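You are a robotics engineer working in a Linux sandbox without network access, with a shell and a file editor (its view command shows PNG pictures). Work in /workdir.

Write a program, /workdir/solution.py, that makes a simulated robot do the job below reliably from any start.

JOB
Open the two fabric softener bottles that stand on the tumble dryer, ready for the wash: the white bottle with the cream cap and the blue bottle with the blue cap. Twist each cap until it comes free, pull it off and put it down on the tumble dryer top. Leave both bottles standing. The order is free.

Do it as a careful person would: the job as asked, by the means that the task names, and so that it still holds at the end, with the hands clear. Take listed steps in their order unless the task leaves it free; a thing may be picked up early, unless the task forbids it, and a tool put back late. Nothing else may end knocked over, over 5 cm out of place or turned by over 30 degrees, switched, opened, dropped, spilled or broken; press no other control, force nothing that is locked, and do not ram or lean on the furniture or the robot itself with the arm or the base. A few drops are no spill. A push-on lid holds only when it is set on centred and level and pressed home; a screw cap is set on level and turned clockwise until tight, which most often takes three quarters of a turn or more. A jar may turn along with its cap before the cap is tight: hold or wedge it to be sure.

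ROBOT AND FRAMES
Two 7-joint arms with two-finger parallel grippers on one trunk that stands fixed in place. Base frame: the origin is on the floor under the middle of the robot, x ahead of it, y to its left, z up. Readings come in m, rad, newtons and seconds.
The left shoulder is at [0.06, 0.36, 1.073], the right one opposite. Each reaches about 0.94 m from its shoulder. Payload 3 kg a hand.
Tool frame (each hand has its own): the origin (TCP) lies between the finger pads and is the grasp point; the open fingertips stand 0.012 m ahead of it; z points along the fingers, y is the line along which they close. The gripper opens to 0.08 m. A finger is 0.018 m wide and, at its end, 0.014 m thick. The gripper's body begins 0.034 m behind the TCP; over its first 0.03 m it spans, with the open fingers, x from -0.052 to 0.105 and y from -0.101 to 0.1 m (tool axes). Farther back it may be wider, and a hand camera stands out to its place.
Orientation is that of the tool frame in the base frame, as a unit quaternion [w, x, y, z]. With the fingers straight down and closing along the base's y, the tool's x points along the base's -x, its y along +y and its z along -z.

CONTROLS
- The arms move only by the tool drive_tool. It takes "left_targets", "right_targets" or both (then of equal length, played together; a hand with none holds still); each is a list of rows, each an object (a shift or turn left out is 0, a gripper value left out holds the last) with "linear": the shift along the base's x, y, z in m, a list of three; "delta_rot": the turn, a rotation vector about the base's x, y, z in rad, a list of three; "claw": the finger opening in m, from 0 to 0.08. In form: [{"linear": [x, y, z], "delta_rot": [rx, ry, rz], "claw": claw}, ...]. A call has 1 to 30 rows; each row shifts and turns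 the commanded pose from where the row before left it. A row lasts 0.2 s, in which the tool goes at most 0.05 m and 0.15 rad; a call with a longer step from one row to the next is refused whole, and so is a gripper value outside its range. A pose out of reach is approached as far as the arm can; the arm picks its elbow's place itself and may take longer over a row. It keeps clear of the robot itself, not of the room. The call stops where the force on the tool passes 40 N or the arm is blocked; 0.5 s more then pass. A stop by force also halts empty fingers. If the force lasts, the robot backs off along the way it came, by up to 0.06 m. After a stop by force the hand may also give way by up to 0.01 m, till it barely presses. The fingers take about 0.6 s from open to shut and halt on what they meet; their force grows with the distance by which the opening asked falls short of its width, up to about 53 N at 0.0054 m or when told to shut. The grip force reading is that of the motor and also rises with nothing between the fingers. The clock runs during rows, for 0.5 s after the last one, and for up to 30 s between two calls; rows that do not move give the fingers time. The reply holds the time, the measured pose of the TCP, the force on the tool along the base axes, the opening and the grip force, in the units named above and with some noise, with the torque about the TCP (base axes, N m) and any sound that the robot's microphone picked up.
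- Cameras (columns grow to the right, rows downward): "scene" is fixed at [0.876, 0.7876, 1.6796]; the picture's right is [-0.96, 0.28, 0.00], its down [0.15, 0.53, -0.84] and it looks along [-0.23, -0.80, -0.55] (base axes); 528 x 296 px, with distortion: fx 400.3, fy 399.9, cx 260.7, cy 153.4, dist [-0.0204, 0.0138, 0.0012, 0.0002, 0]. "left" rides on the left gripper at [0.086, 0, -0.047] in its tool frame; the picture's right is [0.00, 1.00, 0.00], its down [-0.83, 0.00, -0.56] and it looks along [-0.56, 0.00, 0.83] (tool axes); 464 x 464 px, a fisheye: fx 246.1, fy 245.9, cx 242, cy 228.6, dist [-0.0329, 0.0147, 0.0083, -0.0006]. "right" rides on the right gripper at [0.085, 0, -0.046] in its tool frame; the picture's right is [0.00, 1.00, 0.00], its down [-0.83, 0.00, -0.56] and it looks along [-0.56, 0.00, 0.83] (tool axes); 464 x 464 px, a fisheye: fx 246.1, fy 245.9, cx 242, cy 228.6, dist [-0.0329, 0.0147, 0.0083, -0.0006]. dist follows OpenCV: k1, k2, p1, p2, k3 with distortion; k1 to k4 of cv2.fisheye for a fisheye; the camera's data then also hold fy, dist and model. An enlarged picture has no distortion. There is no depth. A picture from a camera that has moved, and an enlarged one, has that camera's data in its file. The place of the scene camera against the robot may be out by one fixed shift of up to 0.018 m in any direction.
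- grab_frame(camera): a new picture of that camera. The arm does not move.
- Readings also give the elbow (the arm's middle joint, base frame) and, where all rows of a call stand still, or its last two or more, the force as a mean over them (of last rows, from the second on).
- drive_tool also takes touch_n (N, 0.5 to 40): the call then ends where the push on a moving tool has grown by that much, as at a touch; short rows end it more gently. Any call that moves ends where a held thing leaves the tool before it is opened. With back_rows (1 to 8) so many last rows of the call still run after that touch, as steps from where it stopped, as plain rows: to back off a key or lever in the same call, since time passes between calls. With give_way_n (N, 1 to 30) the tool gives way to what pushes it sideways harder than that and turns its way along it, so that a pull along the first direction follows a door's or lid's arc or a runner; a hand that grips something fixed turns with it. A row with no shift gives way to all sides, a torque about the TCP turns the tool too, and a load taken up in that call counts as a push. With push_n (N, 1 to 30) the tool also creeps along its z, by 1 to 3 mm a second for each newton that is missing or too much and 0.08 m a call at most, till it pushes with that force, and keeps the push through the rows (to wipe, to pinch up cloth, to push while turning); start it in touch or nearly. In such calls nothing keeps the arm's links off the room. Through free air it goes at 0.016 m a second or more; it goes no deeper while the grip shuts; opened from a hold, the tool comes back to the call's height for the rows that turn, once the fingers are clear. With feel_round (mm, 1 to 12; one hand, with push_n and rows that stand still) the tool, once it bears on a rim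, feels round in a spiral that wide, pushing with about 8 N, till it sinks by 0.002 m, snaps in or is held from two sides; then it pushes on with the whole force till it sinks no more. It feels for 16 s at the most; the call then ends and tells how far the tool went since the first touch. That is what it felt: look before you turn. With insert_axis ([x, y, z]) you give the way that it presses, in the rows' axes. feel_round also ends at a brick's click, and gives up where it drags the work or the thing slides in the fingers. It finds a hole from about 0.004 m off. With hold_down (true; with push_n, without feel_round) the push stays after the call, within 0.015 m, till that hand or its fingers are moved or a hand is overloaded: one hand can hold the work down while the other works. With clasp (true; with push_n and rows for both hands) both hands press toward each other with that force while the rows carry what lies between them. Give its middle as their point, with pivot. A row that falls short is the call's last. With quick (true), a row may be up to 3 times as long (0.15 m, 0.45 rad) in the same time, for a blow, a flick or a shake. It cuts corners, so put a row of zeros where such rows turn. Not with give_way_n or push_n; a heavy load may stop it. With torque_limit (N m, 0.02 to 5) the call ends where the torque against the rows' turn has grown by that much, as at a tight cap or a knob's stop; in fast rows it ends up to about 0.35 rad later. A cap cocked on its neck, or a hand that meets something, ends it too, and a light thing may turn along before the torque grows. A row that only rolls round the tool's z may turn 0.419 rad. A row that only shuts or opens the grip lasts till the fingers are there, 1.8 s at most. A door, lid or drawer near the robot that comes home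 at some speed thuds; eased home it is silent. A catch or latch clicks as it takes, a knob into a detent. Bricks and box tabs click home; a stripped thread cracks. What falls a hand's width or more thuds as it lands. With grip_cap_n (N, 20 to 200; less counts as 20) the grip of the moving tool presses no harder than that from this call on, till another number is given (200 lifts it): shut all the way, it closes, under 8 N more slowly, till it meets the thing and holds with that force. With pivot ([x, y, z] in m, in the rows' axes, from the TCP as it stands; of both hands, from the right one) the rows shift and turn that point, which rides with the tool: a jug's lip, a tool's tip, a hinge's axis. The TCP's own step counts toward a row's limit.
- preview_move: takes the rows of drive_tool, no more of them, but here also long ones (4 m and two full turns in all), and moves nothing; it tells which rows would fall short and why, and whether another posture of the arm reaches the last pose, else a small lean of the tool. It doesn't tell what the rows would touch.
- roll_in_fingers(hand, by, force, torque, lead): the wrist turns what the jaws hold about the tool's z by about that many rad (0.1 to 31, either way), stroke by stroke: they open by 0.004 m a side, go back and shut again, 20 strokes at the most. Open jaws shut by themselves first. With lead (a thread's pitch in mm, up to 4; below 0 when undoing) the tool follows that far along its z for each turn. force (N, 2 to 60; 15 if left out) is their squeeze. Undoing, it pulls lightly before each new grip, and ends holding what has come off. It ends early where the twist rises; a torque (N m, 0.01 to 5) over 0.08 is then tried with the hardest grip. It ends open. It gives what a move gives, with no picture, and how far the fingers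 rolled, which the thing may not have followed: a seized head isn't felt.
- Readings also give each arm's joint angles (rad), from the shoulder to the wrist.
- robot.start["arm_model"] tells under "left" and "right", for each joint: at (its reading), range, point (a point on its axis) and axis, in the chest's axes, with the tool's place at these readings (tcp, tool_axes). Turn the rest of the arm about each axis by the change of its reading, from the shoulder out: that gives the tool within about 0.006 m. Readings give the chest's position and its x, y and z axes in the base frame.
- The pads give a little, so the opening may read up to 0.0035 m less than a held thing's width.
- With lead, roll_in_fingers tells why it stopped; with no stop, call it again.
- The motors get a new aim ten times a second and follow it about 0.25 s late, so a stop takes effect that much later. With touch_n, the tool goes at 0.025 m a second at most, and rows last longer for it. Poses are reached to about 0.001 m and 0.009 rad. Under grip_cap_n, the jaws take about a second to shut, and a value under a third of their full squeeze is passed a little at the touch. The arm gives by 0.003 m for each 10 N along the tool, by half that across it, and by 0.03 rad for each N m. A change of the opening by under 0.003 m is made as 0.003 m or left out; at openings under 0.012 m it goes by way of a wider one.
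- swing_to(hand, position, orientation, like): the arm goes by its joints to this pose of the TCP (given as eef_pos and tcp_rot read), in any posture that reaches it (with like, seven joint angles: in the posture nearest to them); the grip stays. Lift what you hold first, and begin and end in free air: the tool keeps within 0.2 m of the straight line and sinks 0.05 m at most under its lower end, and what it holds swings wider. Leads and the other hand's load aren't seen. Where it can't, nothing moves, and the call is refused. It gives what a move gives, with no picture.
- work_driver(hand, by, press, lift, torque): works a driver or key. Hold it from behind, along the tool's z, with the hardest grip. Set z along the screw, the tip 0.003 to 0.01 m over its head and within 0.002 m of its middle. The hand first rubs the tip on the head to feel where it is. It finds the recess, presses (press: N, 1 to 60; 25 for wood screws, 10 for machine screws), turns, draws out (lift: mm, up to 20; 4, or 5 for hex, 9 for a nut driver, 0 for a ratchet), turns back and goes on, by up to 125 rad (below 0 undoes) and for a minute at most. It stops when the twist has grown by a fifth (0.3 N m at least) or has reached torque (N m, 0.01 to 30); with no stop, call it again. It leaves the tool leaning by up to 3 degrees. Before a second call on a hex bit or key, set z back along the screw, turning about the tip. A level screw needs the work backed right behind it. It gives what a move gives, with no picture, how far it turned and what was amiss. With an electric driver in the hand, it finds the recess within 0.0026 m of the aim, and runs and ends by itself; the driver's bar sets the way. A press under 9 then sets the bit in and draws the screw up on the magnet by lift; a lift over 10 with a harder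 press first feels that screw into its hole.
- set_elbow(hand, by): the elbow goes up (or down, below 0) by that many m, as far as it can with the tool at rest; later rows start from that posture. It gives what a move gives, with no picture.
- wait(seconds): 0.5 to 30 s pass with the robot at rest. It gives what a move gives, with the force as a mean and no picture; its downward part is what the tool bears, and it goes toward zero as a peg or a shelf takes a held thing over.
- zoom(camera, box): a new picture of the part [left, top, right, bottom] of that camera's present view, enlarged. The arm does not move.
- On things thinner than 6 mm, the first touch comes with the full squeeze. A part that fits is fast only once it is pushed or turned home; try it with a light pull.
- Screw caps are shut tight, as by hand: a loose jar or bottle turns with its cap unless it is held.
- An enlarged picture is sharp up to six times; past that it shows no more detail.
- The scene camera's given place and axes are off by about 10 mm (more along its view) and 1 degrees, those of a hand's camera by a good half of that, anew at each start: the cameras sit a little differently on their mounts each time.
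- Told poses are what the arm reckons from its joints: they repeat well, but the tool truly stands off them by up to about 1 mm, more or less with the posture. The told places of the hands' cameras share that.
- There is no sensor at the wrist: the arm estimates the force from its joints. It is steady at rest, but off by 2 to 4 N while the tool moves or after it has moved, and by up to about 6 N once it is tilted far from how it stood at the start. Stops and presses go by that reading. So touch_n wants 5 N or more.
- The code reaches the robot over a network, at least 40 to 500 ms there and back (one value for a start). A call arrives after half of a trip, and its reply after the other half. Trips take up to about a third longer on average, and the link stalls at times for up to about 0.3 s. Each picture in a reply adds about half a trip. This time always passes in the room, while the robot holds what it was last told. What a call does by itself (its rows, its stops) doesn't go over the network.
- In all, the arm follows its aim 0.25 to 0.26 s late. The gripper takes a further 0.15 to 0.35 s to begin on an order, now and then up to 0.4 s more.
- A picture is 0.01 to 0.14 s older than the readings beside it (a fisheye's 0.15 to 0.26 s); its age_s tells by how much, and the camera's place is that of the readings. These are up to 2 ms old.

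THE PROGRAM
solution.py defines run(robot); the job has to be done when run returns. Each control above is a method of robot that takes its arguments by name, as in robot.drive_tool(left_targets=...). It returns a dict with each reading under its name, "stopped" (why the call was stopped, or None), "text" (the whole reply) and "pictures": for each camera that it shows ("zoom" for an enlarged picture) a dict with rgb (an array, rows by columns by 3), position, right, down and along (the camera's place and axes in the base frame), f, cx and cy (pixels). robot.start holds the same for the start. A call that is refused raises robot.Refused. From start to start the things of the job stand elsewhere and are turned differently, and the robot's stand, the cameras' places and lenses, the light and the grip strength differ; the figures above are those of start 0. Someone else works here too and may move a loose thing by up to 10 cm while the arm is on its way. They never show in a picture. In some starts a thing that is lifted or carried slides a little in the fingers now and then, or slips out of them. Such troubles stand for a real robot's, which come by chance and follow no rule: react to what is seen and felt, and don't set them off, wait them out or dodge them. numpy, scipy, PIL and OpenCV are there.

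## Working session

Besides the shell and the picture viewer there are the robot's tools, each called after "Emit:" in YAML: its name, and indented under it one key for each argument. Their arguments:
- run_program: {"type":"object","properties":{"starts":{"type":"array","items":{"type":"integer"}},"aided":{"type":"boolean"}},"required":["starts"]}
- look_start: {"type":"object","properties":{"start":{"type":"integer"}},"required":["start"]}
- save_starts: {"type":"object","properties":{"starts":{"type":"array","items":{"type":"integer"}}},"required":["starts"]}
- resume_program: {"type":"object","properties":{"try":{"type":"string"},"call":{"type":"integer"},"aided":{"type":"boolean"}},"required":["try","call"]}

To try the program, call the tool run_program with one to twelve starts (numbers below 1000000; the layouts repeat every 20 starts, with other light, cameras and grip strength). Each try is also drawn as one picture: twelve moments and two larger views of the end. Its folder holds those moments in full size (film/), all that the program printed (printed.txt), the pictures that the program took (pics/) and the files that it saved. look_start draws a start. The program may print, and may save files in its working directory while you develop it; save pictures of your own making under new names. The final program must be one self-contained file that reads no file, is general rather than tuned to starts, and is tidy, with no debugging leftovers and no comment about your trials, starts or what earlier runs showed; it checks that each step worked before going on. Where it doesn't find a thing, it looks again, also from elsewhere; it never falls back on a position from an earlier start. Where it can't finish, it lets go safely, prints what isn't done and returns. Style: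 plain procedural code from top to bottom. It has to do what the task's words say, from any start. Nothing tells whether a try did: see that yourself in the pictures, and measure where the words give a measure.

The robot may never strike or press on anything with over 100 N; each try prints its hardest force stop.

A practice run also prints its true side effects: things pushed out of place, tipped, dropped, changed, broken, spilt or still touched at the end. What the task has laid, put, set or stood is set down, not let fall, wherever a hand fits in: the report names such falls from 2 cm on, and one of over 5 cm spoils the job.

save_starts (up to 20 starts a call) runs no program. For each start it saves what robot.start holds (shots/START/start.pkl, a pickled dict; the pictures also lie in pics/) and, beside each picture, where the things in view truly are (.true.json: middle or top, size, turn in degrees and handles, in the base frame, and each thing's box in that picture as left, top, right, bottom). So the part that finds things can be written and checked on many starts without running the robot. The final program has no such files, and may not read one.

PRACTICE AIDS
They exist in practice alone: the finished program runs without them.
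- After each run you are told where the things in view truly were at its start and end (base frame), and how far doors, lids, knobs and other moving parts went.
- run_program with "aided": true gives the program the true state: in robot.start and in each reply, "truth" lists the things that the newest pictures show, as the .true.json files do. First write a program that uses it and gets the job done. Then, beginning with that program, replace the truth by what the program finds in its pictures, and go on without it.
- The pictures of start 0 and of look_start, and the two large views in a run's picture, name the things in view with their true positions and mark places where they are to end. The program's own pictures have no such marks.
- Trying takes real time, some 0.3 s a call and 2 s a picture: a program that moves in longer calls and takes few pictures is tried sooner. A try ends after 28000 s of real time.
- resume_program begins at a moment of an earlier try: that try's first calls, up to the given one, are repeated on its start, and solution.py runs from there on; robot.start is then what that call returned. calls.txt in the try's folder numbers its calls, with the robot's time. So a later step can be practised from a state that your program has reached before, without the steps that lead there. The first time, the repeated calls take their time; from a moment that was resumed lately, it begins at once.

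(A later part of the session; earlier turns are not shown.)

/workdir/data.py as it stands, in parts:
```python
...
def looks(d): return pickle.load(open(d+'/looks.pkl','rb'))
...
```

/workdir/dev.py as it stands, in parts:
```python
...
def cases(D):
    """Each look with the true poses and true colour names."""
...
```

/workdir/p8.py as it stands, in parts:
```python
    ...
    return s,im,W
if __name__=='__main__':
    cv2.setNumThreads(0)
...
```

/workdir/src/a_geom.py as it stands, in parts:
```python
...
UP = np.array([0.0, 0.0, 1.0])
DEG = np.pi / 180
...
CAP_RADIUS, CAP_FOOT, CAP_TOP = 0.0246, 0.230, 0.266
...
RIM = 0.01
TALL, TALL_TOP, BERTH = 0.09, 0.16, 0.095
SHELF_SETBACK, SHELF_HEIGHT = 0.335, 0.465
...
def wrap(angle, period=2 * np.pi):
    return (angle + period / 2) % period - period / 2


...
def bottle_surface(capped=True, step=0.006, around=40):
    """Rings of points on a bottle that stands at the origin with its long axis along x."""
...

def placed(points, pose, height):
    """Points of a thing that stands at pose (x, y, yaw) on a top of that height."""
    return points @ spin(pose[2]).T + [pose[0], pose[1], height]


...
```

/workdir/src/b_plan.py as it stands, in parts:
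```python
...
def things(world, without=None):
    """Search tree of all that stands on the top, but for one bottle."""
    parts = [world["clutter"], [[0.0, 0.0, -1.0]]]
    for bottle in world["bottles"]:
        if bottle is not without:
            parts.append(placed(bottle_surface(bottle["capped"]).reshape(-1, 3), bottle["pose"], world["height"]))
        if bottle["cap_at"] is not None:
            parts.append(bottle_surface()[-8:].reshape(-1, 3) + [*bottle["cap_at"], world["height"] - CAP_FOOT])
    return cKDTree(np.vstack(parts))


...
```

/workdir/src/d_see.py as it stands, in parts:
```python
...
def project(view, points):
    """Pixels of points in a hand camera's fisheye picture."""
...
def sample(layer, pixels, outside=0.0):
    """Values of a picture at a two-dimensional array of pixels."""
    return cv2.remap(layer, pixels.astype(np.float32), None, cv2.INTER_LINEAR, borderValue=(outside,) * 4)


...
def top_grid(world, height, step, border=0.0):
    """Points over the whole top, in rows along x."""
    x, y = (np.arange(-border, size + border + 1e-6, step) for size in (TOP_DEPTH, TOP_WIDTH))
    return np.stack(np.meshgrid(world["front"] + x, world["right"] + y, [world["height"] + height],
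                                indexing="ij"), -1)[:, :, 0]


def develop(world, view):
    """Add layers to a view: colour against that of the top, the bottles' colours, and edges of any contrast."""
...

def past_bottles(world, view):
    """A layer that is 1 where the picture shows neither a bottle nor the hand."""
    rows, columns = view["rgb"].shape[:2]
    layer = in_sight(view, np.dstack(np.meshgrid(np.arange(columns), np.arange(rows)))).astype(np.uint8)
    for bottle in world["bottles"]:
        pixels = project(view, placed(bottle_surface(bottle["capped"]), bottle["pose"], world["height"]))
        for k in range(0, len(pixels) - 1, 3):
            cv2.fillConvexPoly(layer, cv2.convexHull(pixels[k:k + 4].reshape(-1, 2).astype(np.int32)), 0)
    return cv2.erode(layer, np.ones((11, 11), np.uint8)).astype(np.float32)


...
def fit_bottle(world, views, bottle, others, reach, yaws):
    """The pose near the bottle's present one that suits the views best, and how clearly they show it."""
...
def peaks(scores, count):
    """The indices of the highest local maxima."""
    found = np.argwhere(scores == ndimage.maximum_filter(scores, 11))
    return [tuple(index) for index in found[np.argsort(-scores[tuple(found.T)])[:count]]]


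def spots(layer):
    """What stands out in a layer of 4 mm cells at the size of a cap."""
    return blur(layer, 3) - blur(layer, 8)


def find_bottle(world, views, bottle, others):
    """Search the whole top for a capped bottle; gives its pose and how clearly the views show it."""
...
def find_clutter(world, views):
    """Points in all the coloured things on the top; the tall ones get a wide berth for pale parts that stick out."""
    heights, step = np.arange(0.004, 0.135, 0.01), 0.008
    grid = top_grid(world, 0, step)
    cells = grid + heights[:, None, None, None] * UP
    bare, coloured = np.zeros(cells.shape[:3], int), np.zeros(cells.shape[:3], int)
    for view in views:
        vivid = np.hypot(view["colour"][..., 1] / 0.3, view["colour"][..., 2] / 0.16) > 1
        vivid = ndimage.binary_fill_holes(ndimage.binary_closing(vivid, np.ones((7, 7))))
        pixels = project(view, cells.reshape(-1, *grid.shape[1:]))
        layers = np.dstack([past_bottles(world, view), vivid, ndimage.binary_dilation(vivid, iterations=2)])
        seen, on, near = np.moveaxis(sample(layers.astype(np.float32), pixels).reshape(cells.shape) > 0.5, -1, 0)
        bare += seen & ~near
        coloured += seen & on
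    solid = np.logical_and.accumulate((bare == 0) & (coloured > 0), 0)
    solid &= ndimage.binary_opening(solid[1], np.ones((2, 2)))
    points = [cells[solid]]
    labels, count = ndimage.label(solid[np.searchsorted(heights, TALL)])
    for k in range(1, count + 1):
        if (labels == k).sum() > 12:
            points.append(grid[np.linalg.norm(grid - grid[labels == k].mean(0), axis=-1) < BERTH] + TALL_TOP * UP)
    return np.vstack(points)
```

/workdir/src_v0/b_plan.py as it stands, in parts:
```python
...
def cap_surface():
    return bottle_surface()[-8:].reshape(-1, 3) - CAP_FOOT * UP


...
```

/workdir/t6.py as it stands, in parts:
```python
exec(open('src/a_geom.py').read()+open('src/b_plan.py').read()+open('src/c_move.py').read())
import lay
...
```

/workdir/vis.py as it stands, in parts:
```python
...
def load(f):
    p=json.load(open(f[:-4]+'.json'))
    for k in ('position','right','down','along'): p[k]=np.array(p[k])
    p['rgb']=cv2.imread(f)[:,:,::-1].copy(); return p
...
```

View /workdir/t.png

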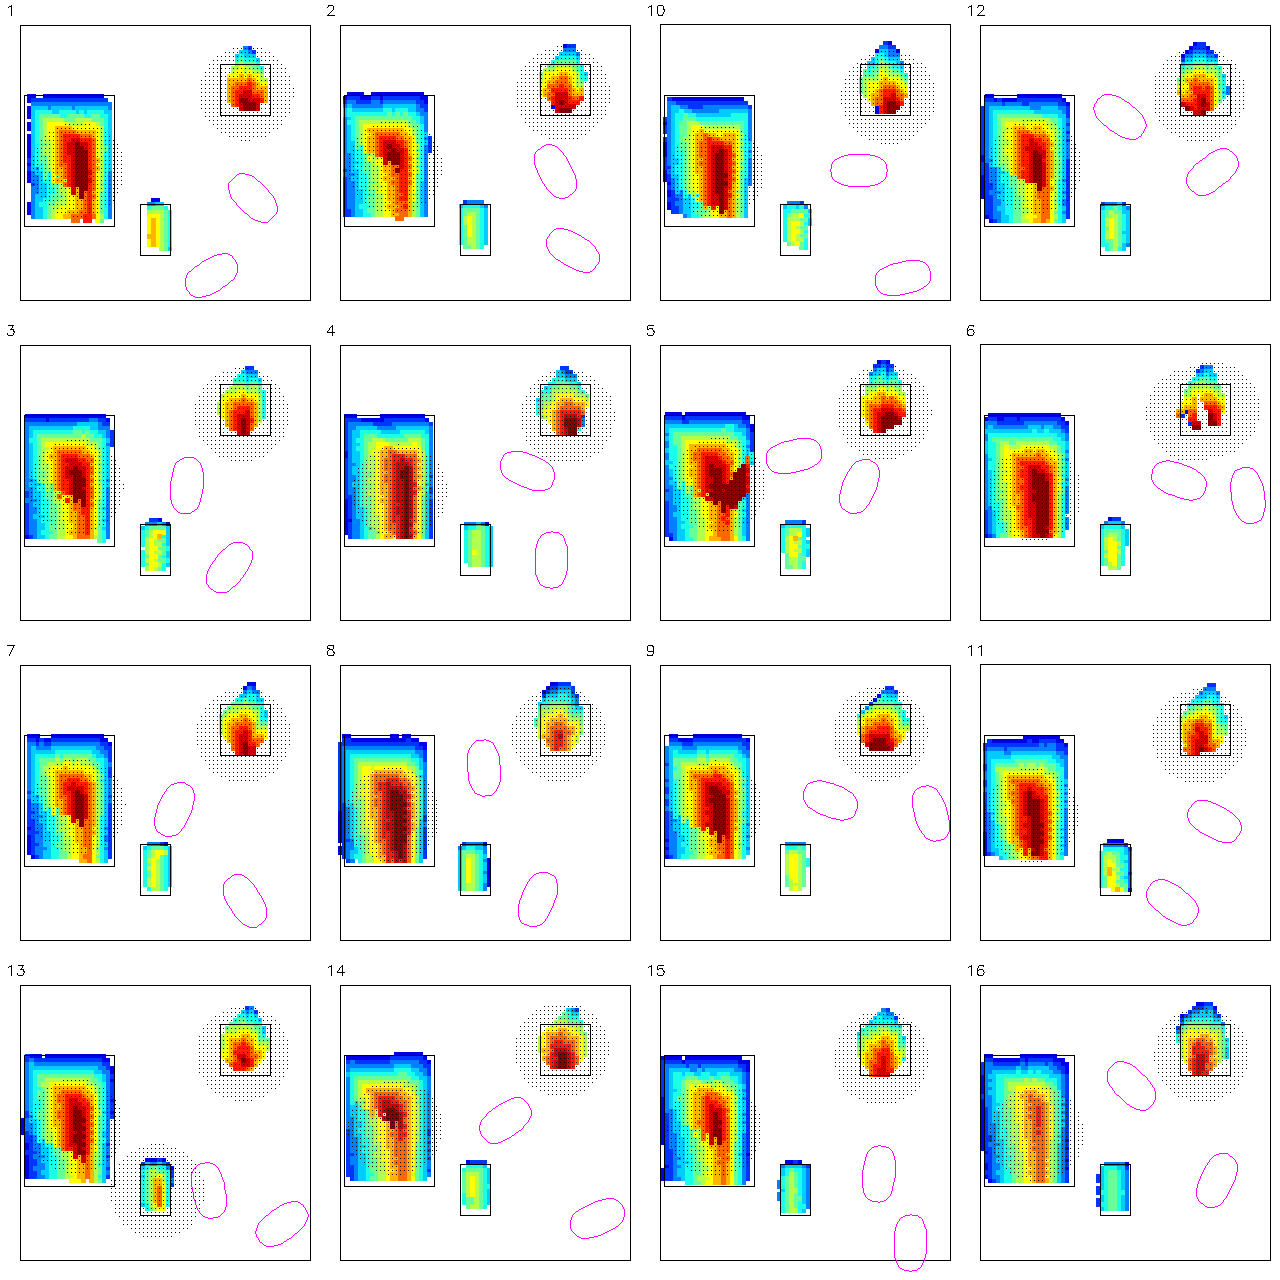

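```bash
cd /workdir && python3 - <<'E'
s=open('src/d_see.py').read()
a=s.index('    solid &= ndimage.binary_opening(solid[1]')
s=s[:a]+'''    labels, count = ndimage.label(ndimage.binary_opening(solid[1], np.ones((2, 2))))
    points = [np.zeros((0, 3))]
    for k in range(1, count + 1):
        hull = cells[solid & (labels == k)]
        lowest = [hull[np.unique(project(view, hull) // 7, axis=0, return_index=True)[1], 2] for view in views]
        high = np.percentile(np.concatenate(lowest), 97) + 0.02
        points.append(hull[hull[:, 2] < high])
        DBG.append((hull[:,:2].mean(0)-[world["front"],world["right"]], (labels==k).sum(), high-0.85))
        if high > world["height"] + TALL and (labels == k).sum() > 25:
            middle = np.median(hull[:, :2], 0)
            points.append(grid[np.linalg.norm(grid[..., :2] - middle, axis=-1) < BERTH] + TALL_TOP * UP)
    return np.vstack(points)
'''
open('src/d_see.py','w').write(s)
E
sed -i 's/^import os; CAPW.*/DBG=[]/' dev.py; cat > p9.py <<'E'
from dev import *
Ws=pickle.load(open('worlds.pkl','rb'))
for d,W in zip(data.RUNS,Ws):
    D=data.looks(d); V=[]
    for c in cases(D):
        if c[1]['tag'] not in('rest','survey0','survey1'): break
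        V.append(develop(W,c[3]))
    DBG.clear(); W['clutter']=find_clutter(W,V)
    print(d[9:],' '.join('(%.2f %.2f) n%d h%.3f'%(*a,b,c) for a,b,c in DBG), len(W['clutter']))
pickle.dump(Ws,open('worlds.pkl','wb'))
E
python3 p9.py
```

```text
start0 (0.15 0.30) n90 h0.065 (0.28 0.47) n666 h0.034 (0.43 0.13) n173 h0.084 3571
start1 (0.15 0.30) n68 h0.095 (0.28 0.47) n643 h0.054 (0.43 0.12) n120 h0.114 5495
start2 (0.15 0.31) n80 h0.074 (0.28 0.47) n653 h0.044 (0.43 0.12) n137 h0.114 4669
start10 (0.15 0.31) n69 h0.074 (0.27 0.48) n629 h0.064 (0.43 0.13) n151 h0.114 5778
start12 (0.15 0.31) n81 h0.074 (0.28 0.48) n684 h0.044 (0.43 0.13) n163 h0.104 4810
start3 (0.15 0.30) n83 h0.074 (0.28 0.47) n656 h0.054 (0.43 0.13) n138 h0.094 5157
start4 (0.15 0.30) n75 h0.074 (0.28 0.48) n672 h0.044 (0.43 0.13) n147 h0.104 4658
start5 (0.15 0.31) n73 h0.074 (0.28 0.47) n679 h0.074 (0.43 0.13) n145 h0.124 6640
start6 (0.15 0.31) n75 h0.071 (0.27 0.48) n644 h0.064 (0.43 0.13) n107 h0.117 5713
start7 (0.15 0.31) n80 h0.084 (0.28 0.47) n651 h0.044 (0.43 0.13) n147 h0.124 4739
start8 (0.14 0.30) n90 h0.064 (0.27 0.48) n679 h0.044 (0.44 0.13) n157 h0.090 4208
start9 (0.15 0.30) n60 h0.094 (0.28 0.47) n641 h0.054 (0.43 0.13) n143 h0.104 5532
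start11 (0.15 0.30) n94 h0.074 (0.27 0.48) n632 h0.054 (0.43 0.13) n152 h0.106 5254
start13 (0.15 0.30) n92 h0.074 (0.28 0.47) n674 h0.044 (0.43 0.13) n136 h0.098 4739
start14 (0.14 0.31) n78 h0.074 (0.27 0.48) n655 h0.054 (0.43 0.13) n130 h0.115 5242
start15 (0.15 0.31) n91 h0.063 (0.28 0.48) n688 h0.044 (0.43 0.13) n149 h0.102 4733
start16 (0.15 0.31) n89 h0.064 (0.27 0.48) n682 h0.034 (0.43 0.13) n171 h0.085 3707
```

```bash
cd /workdir && python3 - <<'E'
s=open('src/d_see.py').read()
a=s.index('        high = np.percentile(np.concatenate(lowest), 97)')
s=s[:a]+'''        points.append(hull[hull[:, 2] < np.percentile(np.concatenate(lowest), 88) + 0.022])
        _, yellow, red = np.median([sample(view["colour"], project(view, hull[None]))[0] for view in views], (0, 1))
        DBG.append((hull[:,:2].mean(0)-[world["front"],world["right"]], (labels==k).sum(), points[-1][:,2].max()-0.85, yellow, red))
        if red < min(-0.15, 2 * yellow):
            middle = np.median(hull[:, :2], 0)
            points.append(grid[np.linalg.norm(grid[..., :2] - middle, axis=-1) < SPOUT_REACH] + SPOUT_HEIGHT * UP)
    return np.vstack(points)
'''
s=s.replace('''Points in all the coloured things on the top; the tall ones get a wide berth for pale parts that stick out.''','''Points in the coloured things on the top, and round the green soap jar wherever its white spout may be.''')
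open('src/d_see.py','w').write(s)
s=open('src/a_geom.py').read()
s=s.replace('TALL, TALL_TOP, BERTH = 0.09, 0.16, 0.095','SPOUT_HEIGHT, SPOUT_REACH = 0.16, 0.095')
open('src/a_geom.py','w').write(s)
s=open('p9.py').read()
s=s.replace("'(%.2f %.2f) n%d h%.3f'%(*a,b,c) for a,b,c in DBG","'n%d h%.3f (%.2f %.2f)'%x[1:] for x in DBG")
open('p9.py','w').write(s)
E
python3 p9.py
```

```text
start0 n90 h0.044 (0.41 0.78) n666 h0.024 (-0.30 -0.21) n173 h0.054 (-0.05 -0.38) 3723
start1 n68 h0.074 (0.41 0.79) n643 h0.024 (-0.30 -0.21) n120 h0.084 (-0.05 -0.37) 3791
start2 n80 h0.054 (0.47 0.88) n653 h0.024 (-0.29 -0.21) n137 h0.064 (-0.04 -0.37) 3731
start10 n69 h0.064 (0.44 0.83) n629 h0.024 (-0.25 -0.20) n151 h0.074 (-0.04 -0.35) 3783
start12 n81 h0.054 (0.46 0.87) n684 h0.024 (-0.29 -0.21) n163 h0.064 (-0.05 -0.35) 3928
start3 n83 h0.054 (0.43 0.81) n656 h0.024 (-0.29 -0.21) n138 h0.074 (-0.05 -0.37) 3872
start4 n75 h0.054 (0.45 0.85) n672 h0.024 (-0.30 -0.21) n147 h0.064 (-0.06 -0.39) 3801
start5 n73 h0.054 (0.46 0.89) n679 h0.034 (-0.30 -0.22) n145 h0.074 (-0.04 -0.31) 4532
start6 n75 h0.054 (0.47 0.88) n644 h0.034 (-0.29 -0.21) n107 h0.084 (-0.04 -0.33) 4197
start7 n80 h0.054 (0.43 0.82) n651 h0.024 (-0.30 -0.22) n147 h0.074 (-0.05 -0.36) 3891
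start8 n90 h0.054 (0.31 0.62) n679 h0.024 (-0.30 -0.22) n157 h0.054 (-0.06 -0.37) 3771
start9 n60 h0.064 (0.47 0.90) n641 h0.024 (-0.29 -0.21) n143 h0.074 (-0.05 -0.37) 3784
start11 n94 h0.054 (0.32 0.63) n632 h0.024 (-0.30 -0.21) n152 h0.074 (-0.04 -0.33) 3925
start13 n92 h0.064 (0.37 0.74) n674 h0.024 (-0.31 -0.22) n136 h0.074 (-0.05 -0.36) 3985
start14 n78 h0.054 (0.46 0.89) n655 h0.024 (-0.30 -0.21) n130 h0.084 (-0.06 -0.39) 3922
start15 n91 h0.044 (0.41 0.81) n688 h0.024 (-0.30 -0.21) n149 h0.064 (-0.07 -0.39) 3874
start16 n89 h0.044 (0.46 0.86) n682 h0.024 (-0.30 -0.22) n171 h0.054 (-0.06 -0.39) 3785
```

```bash
cd /workdir && python3 - <<'E'
s=open('src/d_see.py').read()
a=s.index('        lowest = [hull[np.unique')
s=s[:a]+'''        _, yellow, red = np.median([sample(view["colour"], project(view, hull[None]))[0] for view in views], (0, 1))
        if red < min(-0.15, 2 * yellow):
            near = np.linalg.norm(grid[..., :2] - np.median(hull[:, :2], 0), axis=-1) < SPOUT_REACH
            points += [hull, grid[near] + SPOUT_HEIGHT * UP]
        else:
            lowest = [hull[np.unique(project(view, hull) // 7, axis=0, return_index=True)[1], 2] for view in views]
            points.append(hull[hull[:, 2] < np.percentile(np.concatenate(lowest), 88) + 0.025])
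    return np.vstack(points)


def find_cap(world, views, bottle, heights):
    """Search the top for a bottle's loose cap at these heights; gives its middle and how much it stands out."""
    masks, best = [past_bottles(world, view, caps=False) for view in views], (None, 0.0)
    for height in heights:
        grid = top_grid(world, height, 0.004, 0.03)
        layers = [sample(np.dstack([view[bottle["name"]] * mask, mask]), project(view, grid))
                  for view, mask in zip(views, masks)]
        colour, seen = np.moveaxis(np.sum(layers, 0), -1, 0)
        scores = spots((colour / (seen + 0.2 * len(views) ** 0.5)) ** 2)
        if scores.max() > best[1]:
            best = grid[peaks(scores, 1)[0]], scores.max()
    return best
'''
s=s.replace('''def past_bottles(world, view):
    """A layer that is 1 where the picture shows neither a bottle nor the hand."""''','''def past_bottles(world, view, caps=True):
    """A layer that is 1 where the picture shows neither the hand, nor a bottle, nor (if asked) a loose cap."""''')
s=s.replace('''    for bottle in world["bottles"]:
        pixels = project(view, placed(bottle_surface(bottle["capped"]), bottle["pose"], world["height"]))
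        for k in range(0, len(pixels) - 1, 3):
            cv2.fillConvexPoly(layer, cv2.convexHull(pixels[k:k + 4].reshape(-1, 2).astype(np.int32)), 0)
''','''    for bottle in world["bottles"]:
        rings = placed(bottle_surface(bottle["capped"]), bottle["pose"], world["height"])
        parts = [rings[k:k + 4] for k in range(0, len(rings) - 1, 3)]
        for part in parts + ([cap_surface(bottle["cap_at"])] if caps and bottle["cap_at"] is not None else []):
            cv2.fillConvexPoly(layer, cv2.convexHull(project(view, part.reshape(-1, 3)).astype(np.int32)), 0)
''')
open('src/d_see.py','w').write(s)
s=open('src/a_geom.py').read()
s=s.replace('''def placed(''','''def cap_surface(middle):
    """Points on a loose cap."""
    return bottle_surface()[-8:].reshape(-1, 3) + middle - (CAP_FOOT + CAP_TOP) / 2 * UP


def placed(''')
open('src/a_geom.py','w').write(s)
s=open('src/b_plan.py').read()
s=s.replace('''parts.append(bottle_surface()[-8:].reshape(-1, 3) + [*bottle["cap_at"], world["height"] - CAP_FOOT])''','''parts.append(cap_surface(bottle["cap_at"]))''')
open('src/b_plan.py','w').write(s)
E
cat > p10.py <<'E'
from dev import *
from multiprocessing import Pool
def one(d):
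    D=data.looks(d); C=list(cases(D)); s=d[9:]
    for tags in (('rest','survey0','survey1'),('final0','final1')):
        c=[x for x in C if x[1]['tag'] in tags]
        if not c: continue
        W=c[0][2]; caps={b['name']:b['cap_at'] for b in W['bottles']}
        if tags[0]=='final0':
            for b in W['bottles']: b['capped']=False; b['cap_at']=None
        V=[develop(W,x[3]) for x in c]; s+='\n   '+tags[0]
        for b in sorted(W['bottles'],key=lambda b:b['name']):
            o=[x for x in W['bottles'] if x is not b]
            p,q=find_bottle(W,V,dict(b,capped=True),o)
            p2,q2=fit_bottle(W,V,dict(b,capped=False),o,0.02,np.arange(-24,25,4)*DEG)
            m,k=find_cap(W,V,b,(0.02,0.035,0.05,0.065,0.08))
            e=(p if b['capped'] else p2)-b['pose']
            s+=' | %s on %.2f off %.2f err %s cap %.2f'%(b['name'][0],q,q2,np.r_[e[:2]*1e3,wrap(e[2],np.pi)/DEG].round(),k)
            if tags[0]=='final0': s+=' %s'%(((m-[*caps[b['name']],0.85])*1e3).round() if caps[b['name']] is not None else m)
    for i,l,W,v in C:
        if l['tag']=='cap':
            b=[b for b in W['bottles'] if b['target']][0]; m,k=find_cap(W,[develop(W,v)],b,(0.02,)); s+=' {%.2f %s}'%(k,((m[:2]-b['cap_at'])*1e3).round())
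    return s
if __name__=='__main__':
    cv2.setNumThreads(0)
    for r in Pool(2).map(one,data.RUNS[3:]): print(r.replace('. ',' ').replace('.]',']'))
E
export OMP_NUM_THREADS=1 OPENBLAS_NUM_THREADS=1; time python3 p10.py
```

```text
start10
   rest | b on 2.45 off 2.37 err [ 5 -3 -2] cap 0.00 | w on 1.38 off 0.75 err [ 3 -2 -3] cap 0.12 {0.37 [-8  3]}
start12
   rest | b on 2.54 off 2.47 err [ 1  3 -3] cap 0.00 | w on 1.64 off 1.00 err [ 1  2 -2] cap 0.08 {0.38 [-8 -4]} {0.35 [-6  3]}
start3
   rest | b on 2.37 off 2.24 err [ 2  0 -2] cap 0.00 | w on 1.93 off 1.12 err [1 1 1] cap 0.06
   final0 | b on 1.19 off 2.15 err [3 1 0] cap 0.47 [ 3 -1 35] | w on 0.62 off 1.25 err [1 1 0] cap 0.31 [ 3  4 20] {0.35 [-9 -5]} {0.30 [107  72]}
start4
   rest | b on 2.50 off 2.40 err [ 3 -2 -4] cap 0.00 | w on 1.87 off 1.08 err [ 1 -1  3] cap 0.04
   final0 | b on 0.93 off 2.32 err [ 4 -1 -4] cap 0.46 [ 3  3 20] | w on 0.36 off 1.02 err [ 2 -2  0] cap 0.35 [ 3 -4 20] {0.40 [-5 -1]} {0.32 [-17   0]}
start5
   rest | b on 2.72 off 2.65 err [5 1 1] cap 0.00 | w on 1.86 off 1.13 err [3 1 0] cap 0.03
   final0 | b on 0.98 off 2.51 err [5 2 0] cap 0.48 [ 5  3 35] | w on 0.62 off 1.13 err [5 2 0] cap 0.34 [ 3  6 35] {0.38 [-3 -9]} {0.26 [-25  10]}
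start6
   rest | b on 2.45 off 2.37 err [ 2  4 -1] cap 0.00 | w on 1.90 off 1.14 err [ 3  3 -4] cap 0.12
   final0 | b on 0.85 off 2.31 err [3 4 0] cap 0.48 [ 8  4 20] | w on 0.58 off 1.09 err [5 1 0] cap 0.37 [ 1  3 20] {0.10 [12  4]} {0.32 [ 5 -1]}
start7
   rest | b on 2.48 off 2.30 err [ 1 -1  0] cap 0.00 | w on 1.86 off 0.99 err [ 0 -1 -2] cap 0.06
   final0 | b on 1.16 off 2.24 err [4 1 0] cap 0.47 [ 3  3 20] | w on 0.70 off 1.06 err [-1  0  0] cap 0.25 [ 0 -0 20] {0.41 [-5  3]} {0.42 [-8 -0]}
start8
   rest | b on 2.48 off 2.37 err [1 6 0] cap 0.00 | w on 1.62 off 1.22 err [1 6 0] cap 0.01
   final0 | b on 1.26 off 2.25 err [4 7 0] cap 0.47 [ 7 11 20] | w on 0.45 off 1.16 err [1 6 0] cap 0.30 [ 4  4 20] {0.38 [-9 -1]} {0.29 [4 0]}
start9
   rest | b on 2.55 off 2.45 err [ 1  1 -1] cap 0.00 | w on 1.88 off 1.26 err [1 0 0] cap 0.03
   final0 | b on 1.00 off 2.37 err [0 1 0] cap 0.47 [ 0  4 35] | w on 0.67 off 1.32 err [ 2 -2  4] cap 0.12 [ 2 11 20] {0.35 [-12  -4]} {0.32 [-10  -1]}
start11
   rest | b on 2.27 off 2.09 err [0 3 3] cap 0.00 | w on 1.69 off 0.85 err [1 4 4] cap 0.11
   final0 | b on 1.07 off 1.94 err [1 4 0] cap 0.43 [ 4  3 35] | w on 0.62 off 0.93 err [-2  4  0] cap 0.33 [ 4  4 20] {0.36 [-8 -4]} {0.41 [-4  3]}
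start13
   rest | b on 2.32 off 2.15 err [1 1 1] cap 0.00 | w on 1.89 off 0.98 err [1 0 3] cap 0.03
   final0 | b on 1.04 off 2.06 err [ 3  1 -4] cap 0.48 [ 3  3 20] | w on 0.60 off 0.94 err [2 2 0] cap 0.32 [ 4  3 20] {0.43 [-5 -5]} {0.41 [-4 -1]}
start14
   rest | b on 2.44 off 2.27 err [3 2 4] cap 0.00 | w on 2.04 off 1.08 err [ 2 -1  1] cap 0.04
   final0 | b on 1.17 off 2.24 err [6 1 4] cap 0.45 [ 3  3 20] | w on 0.45 off 1.15 err [3 4 0] cap 0.26 [ 4 -0 20] {0.39 [-9 -5]} {0.29 [0 4]}
start15
   rest | b on 2.55 off 2.38 err [-2  2  0] cap 0.00 | w on 1.88 off 1.10 err [-1  2 -3] cap 0.00
   final0 | b on 1.23 off 2.35 err [-1  3  0] cap 0.48 [ 0  7 20] | w on 0.36 off 1.08 err [-1  1 -4] cap 0.26 [ 0  4 20] {0.43 [-8 -1]} {0.27 [-12  -4]}
start16
   rest | b on 2.43 off 2.31 err [-0  4 -3] cap 0.00 | w on 1.93 off 1.22 err [-0  4  0] cap 0.02
   final0 | b on 1.05 off 2.36 err [ 1  4 -4] cap 0.47 [ 3  1 20] | w on 0.56 off 1.23 err [1 3 0] cap 0.13 [0.61 0.03 0.87] {0.38 [-9 -3]}
real	0m47.525s
user	1m12.276s
sys	0m1.606s
```

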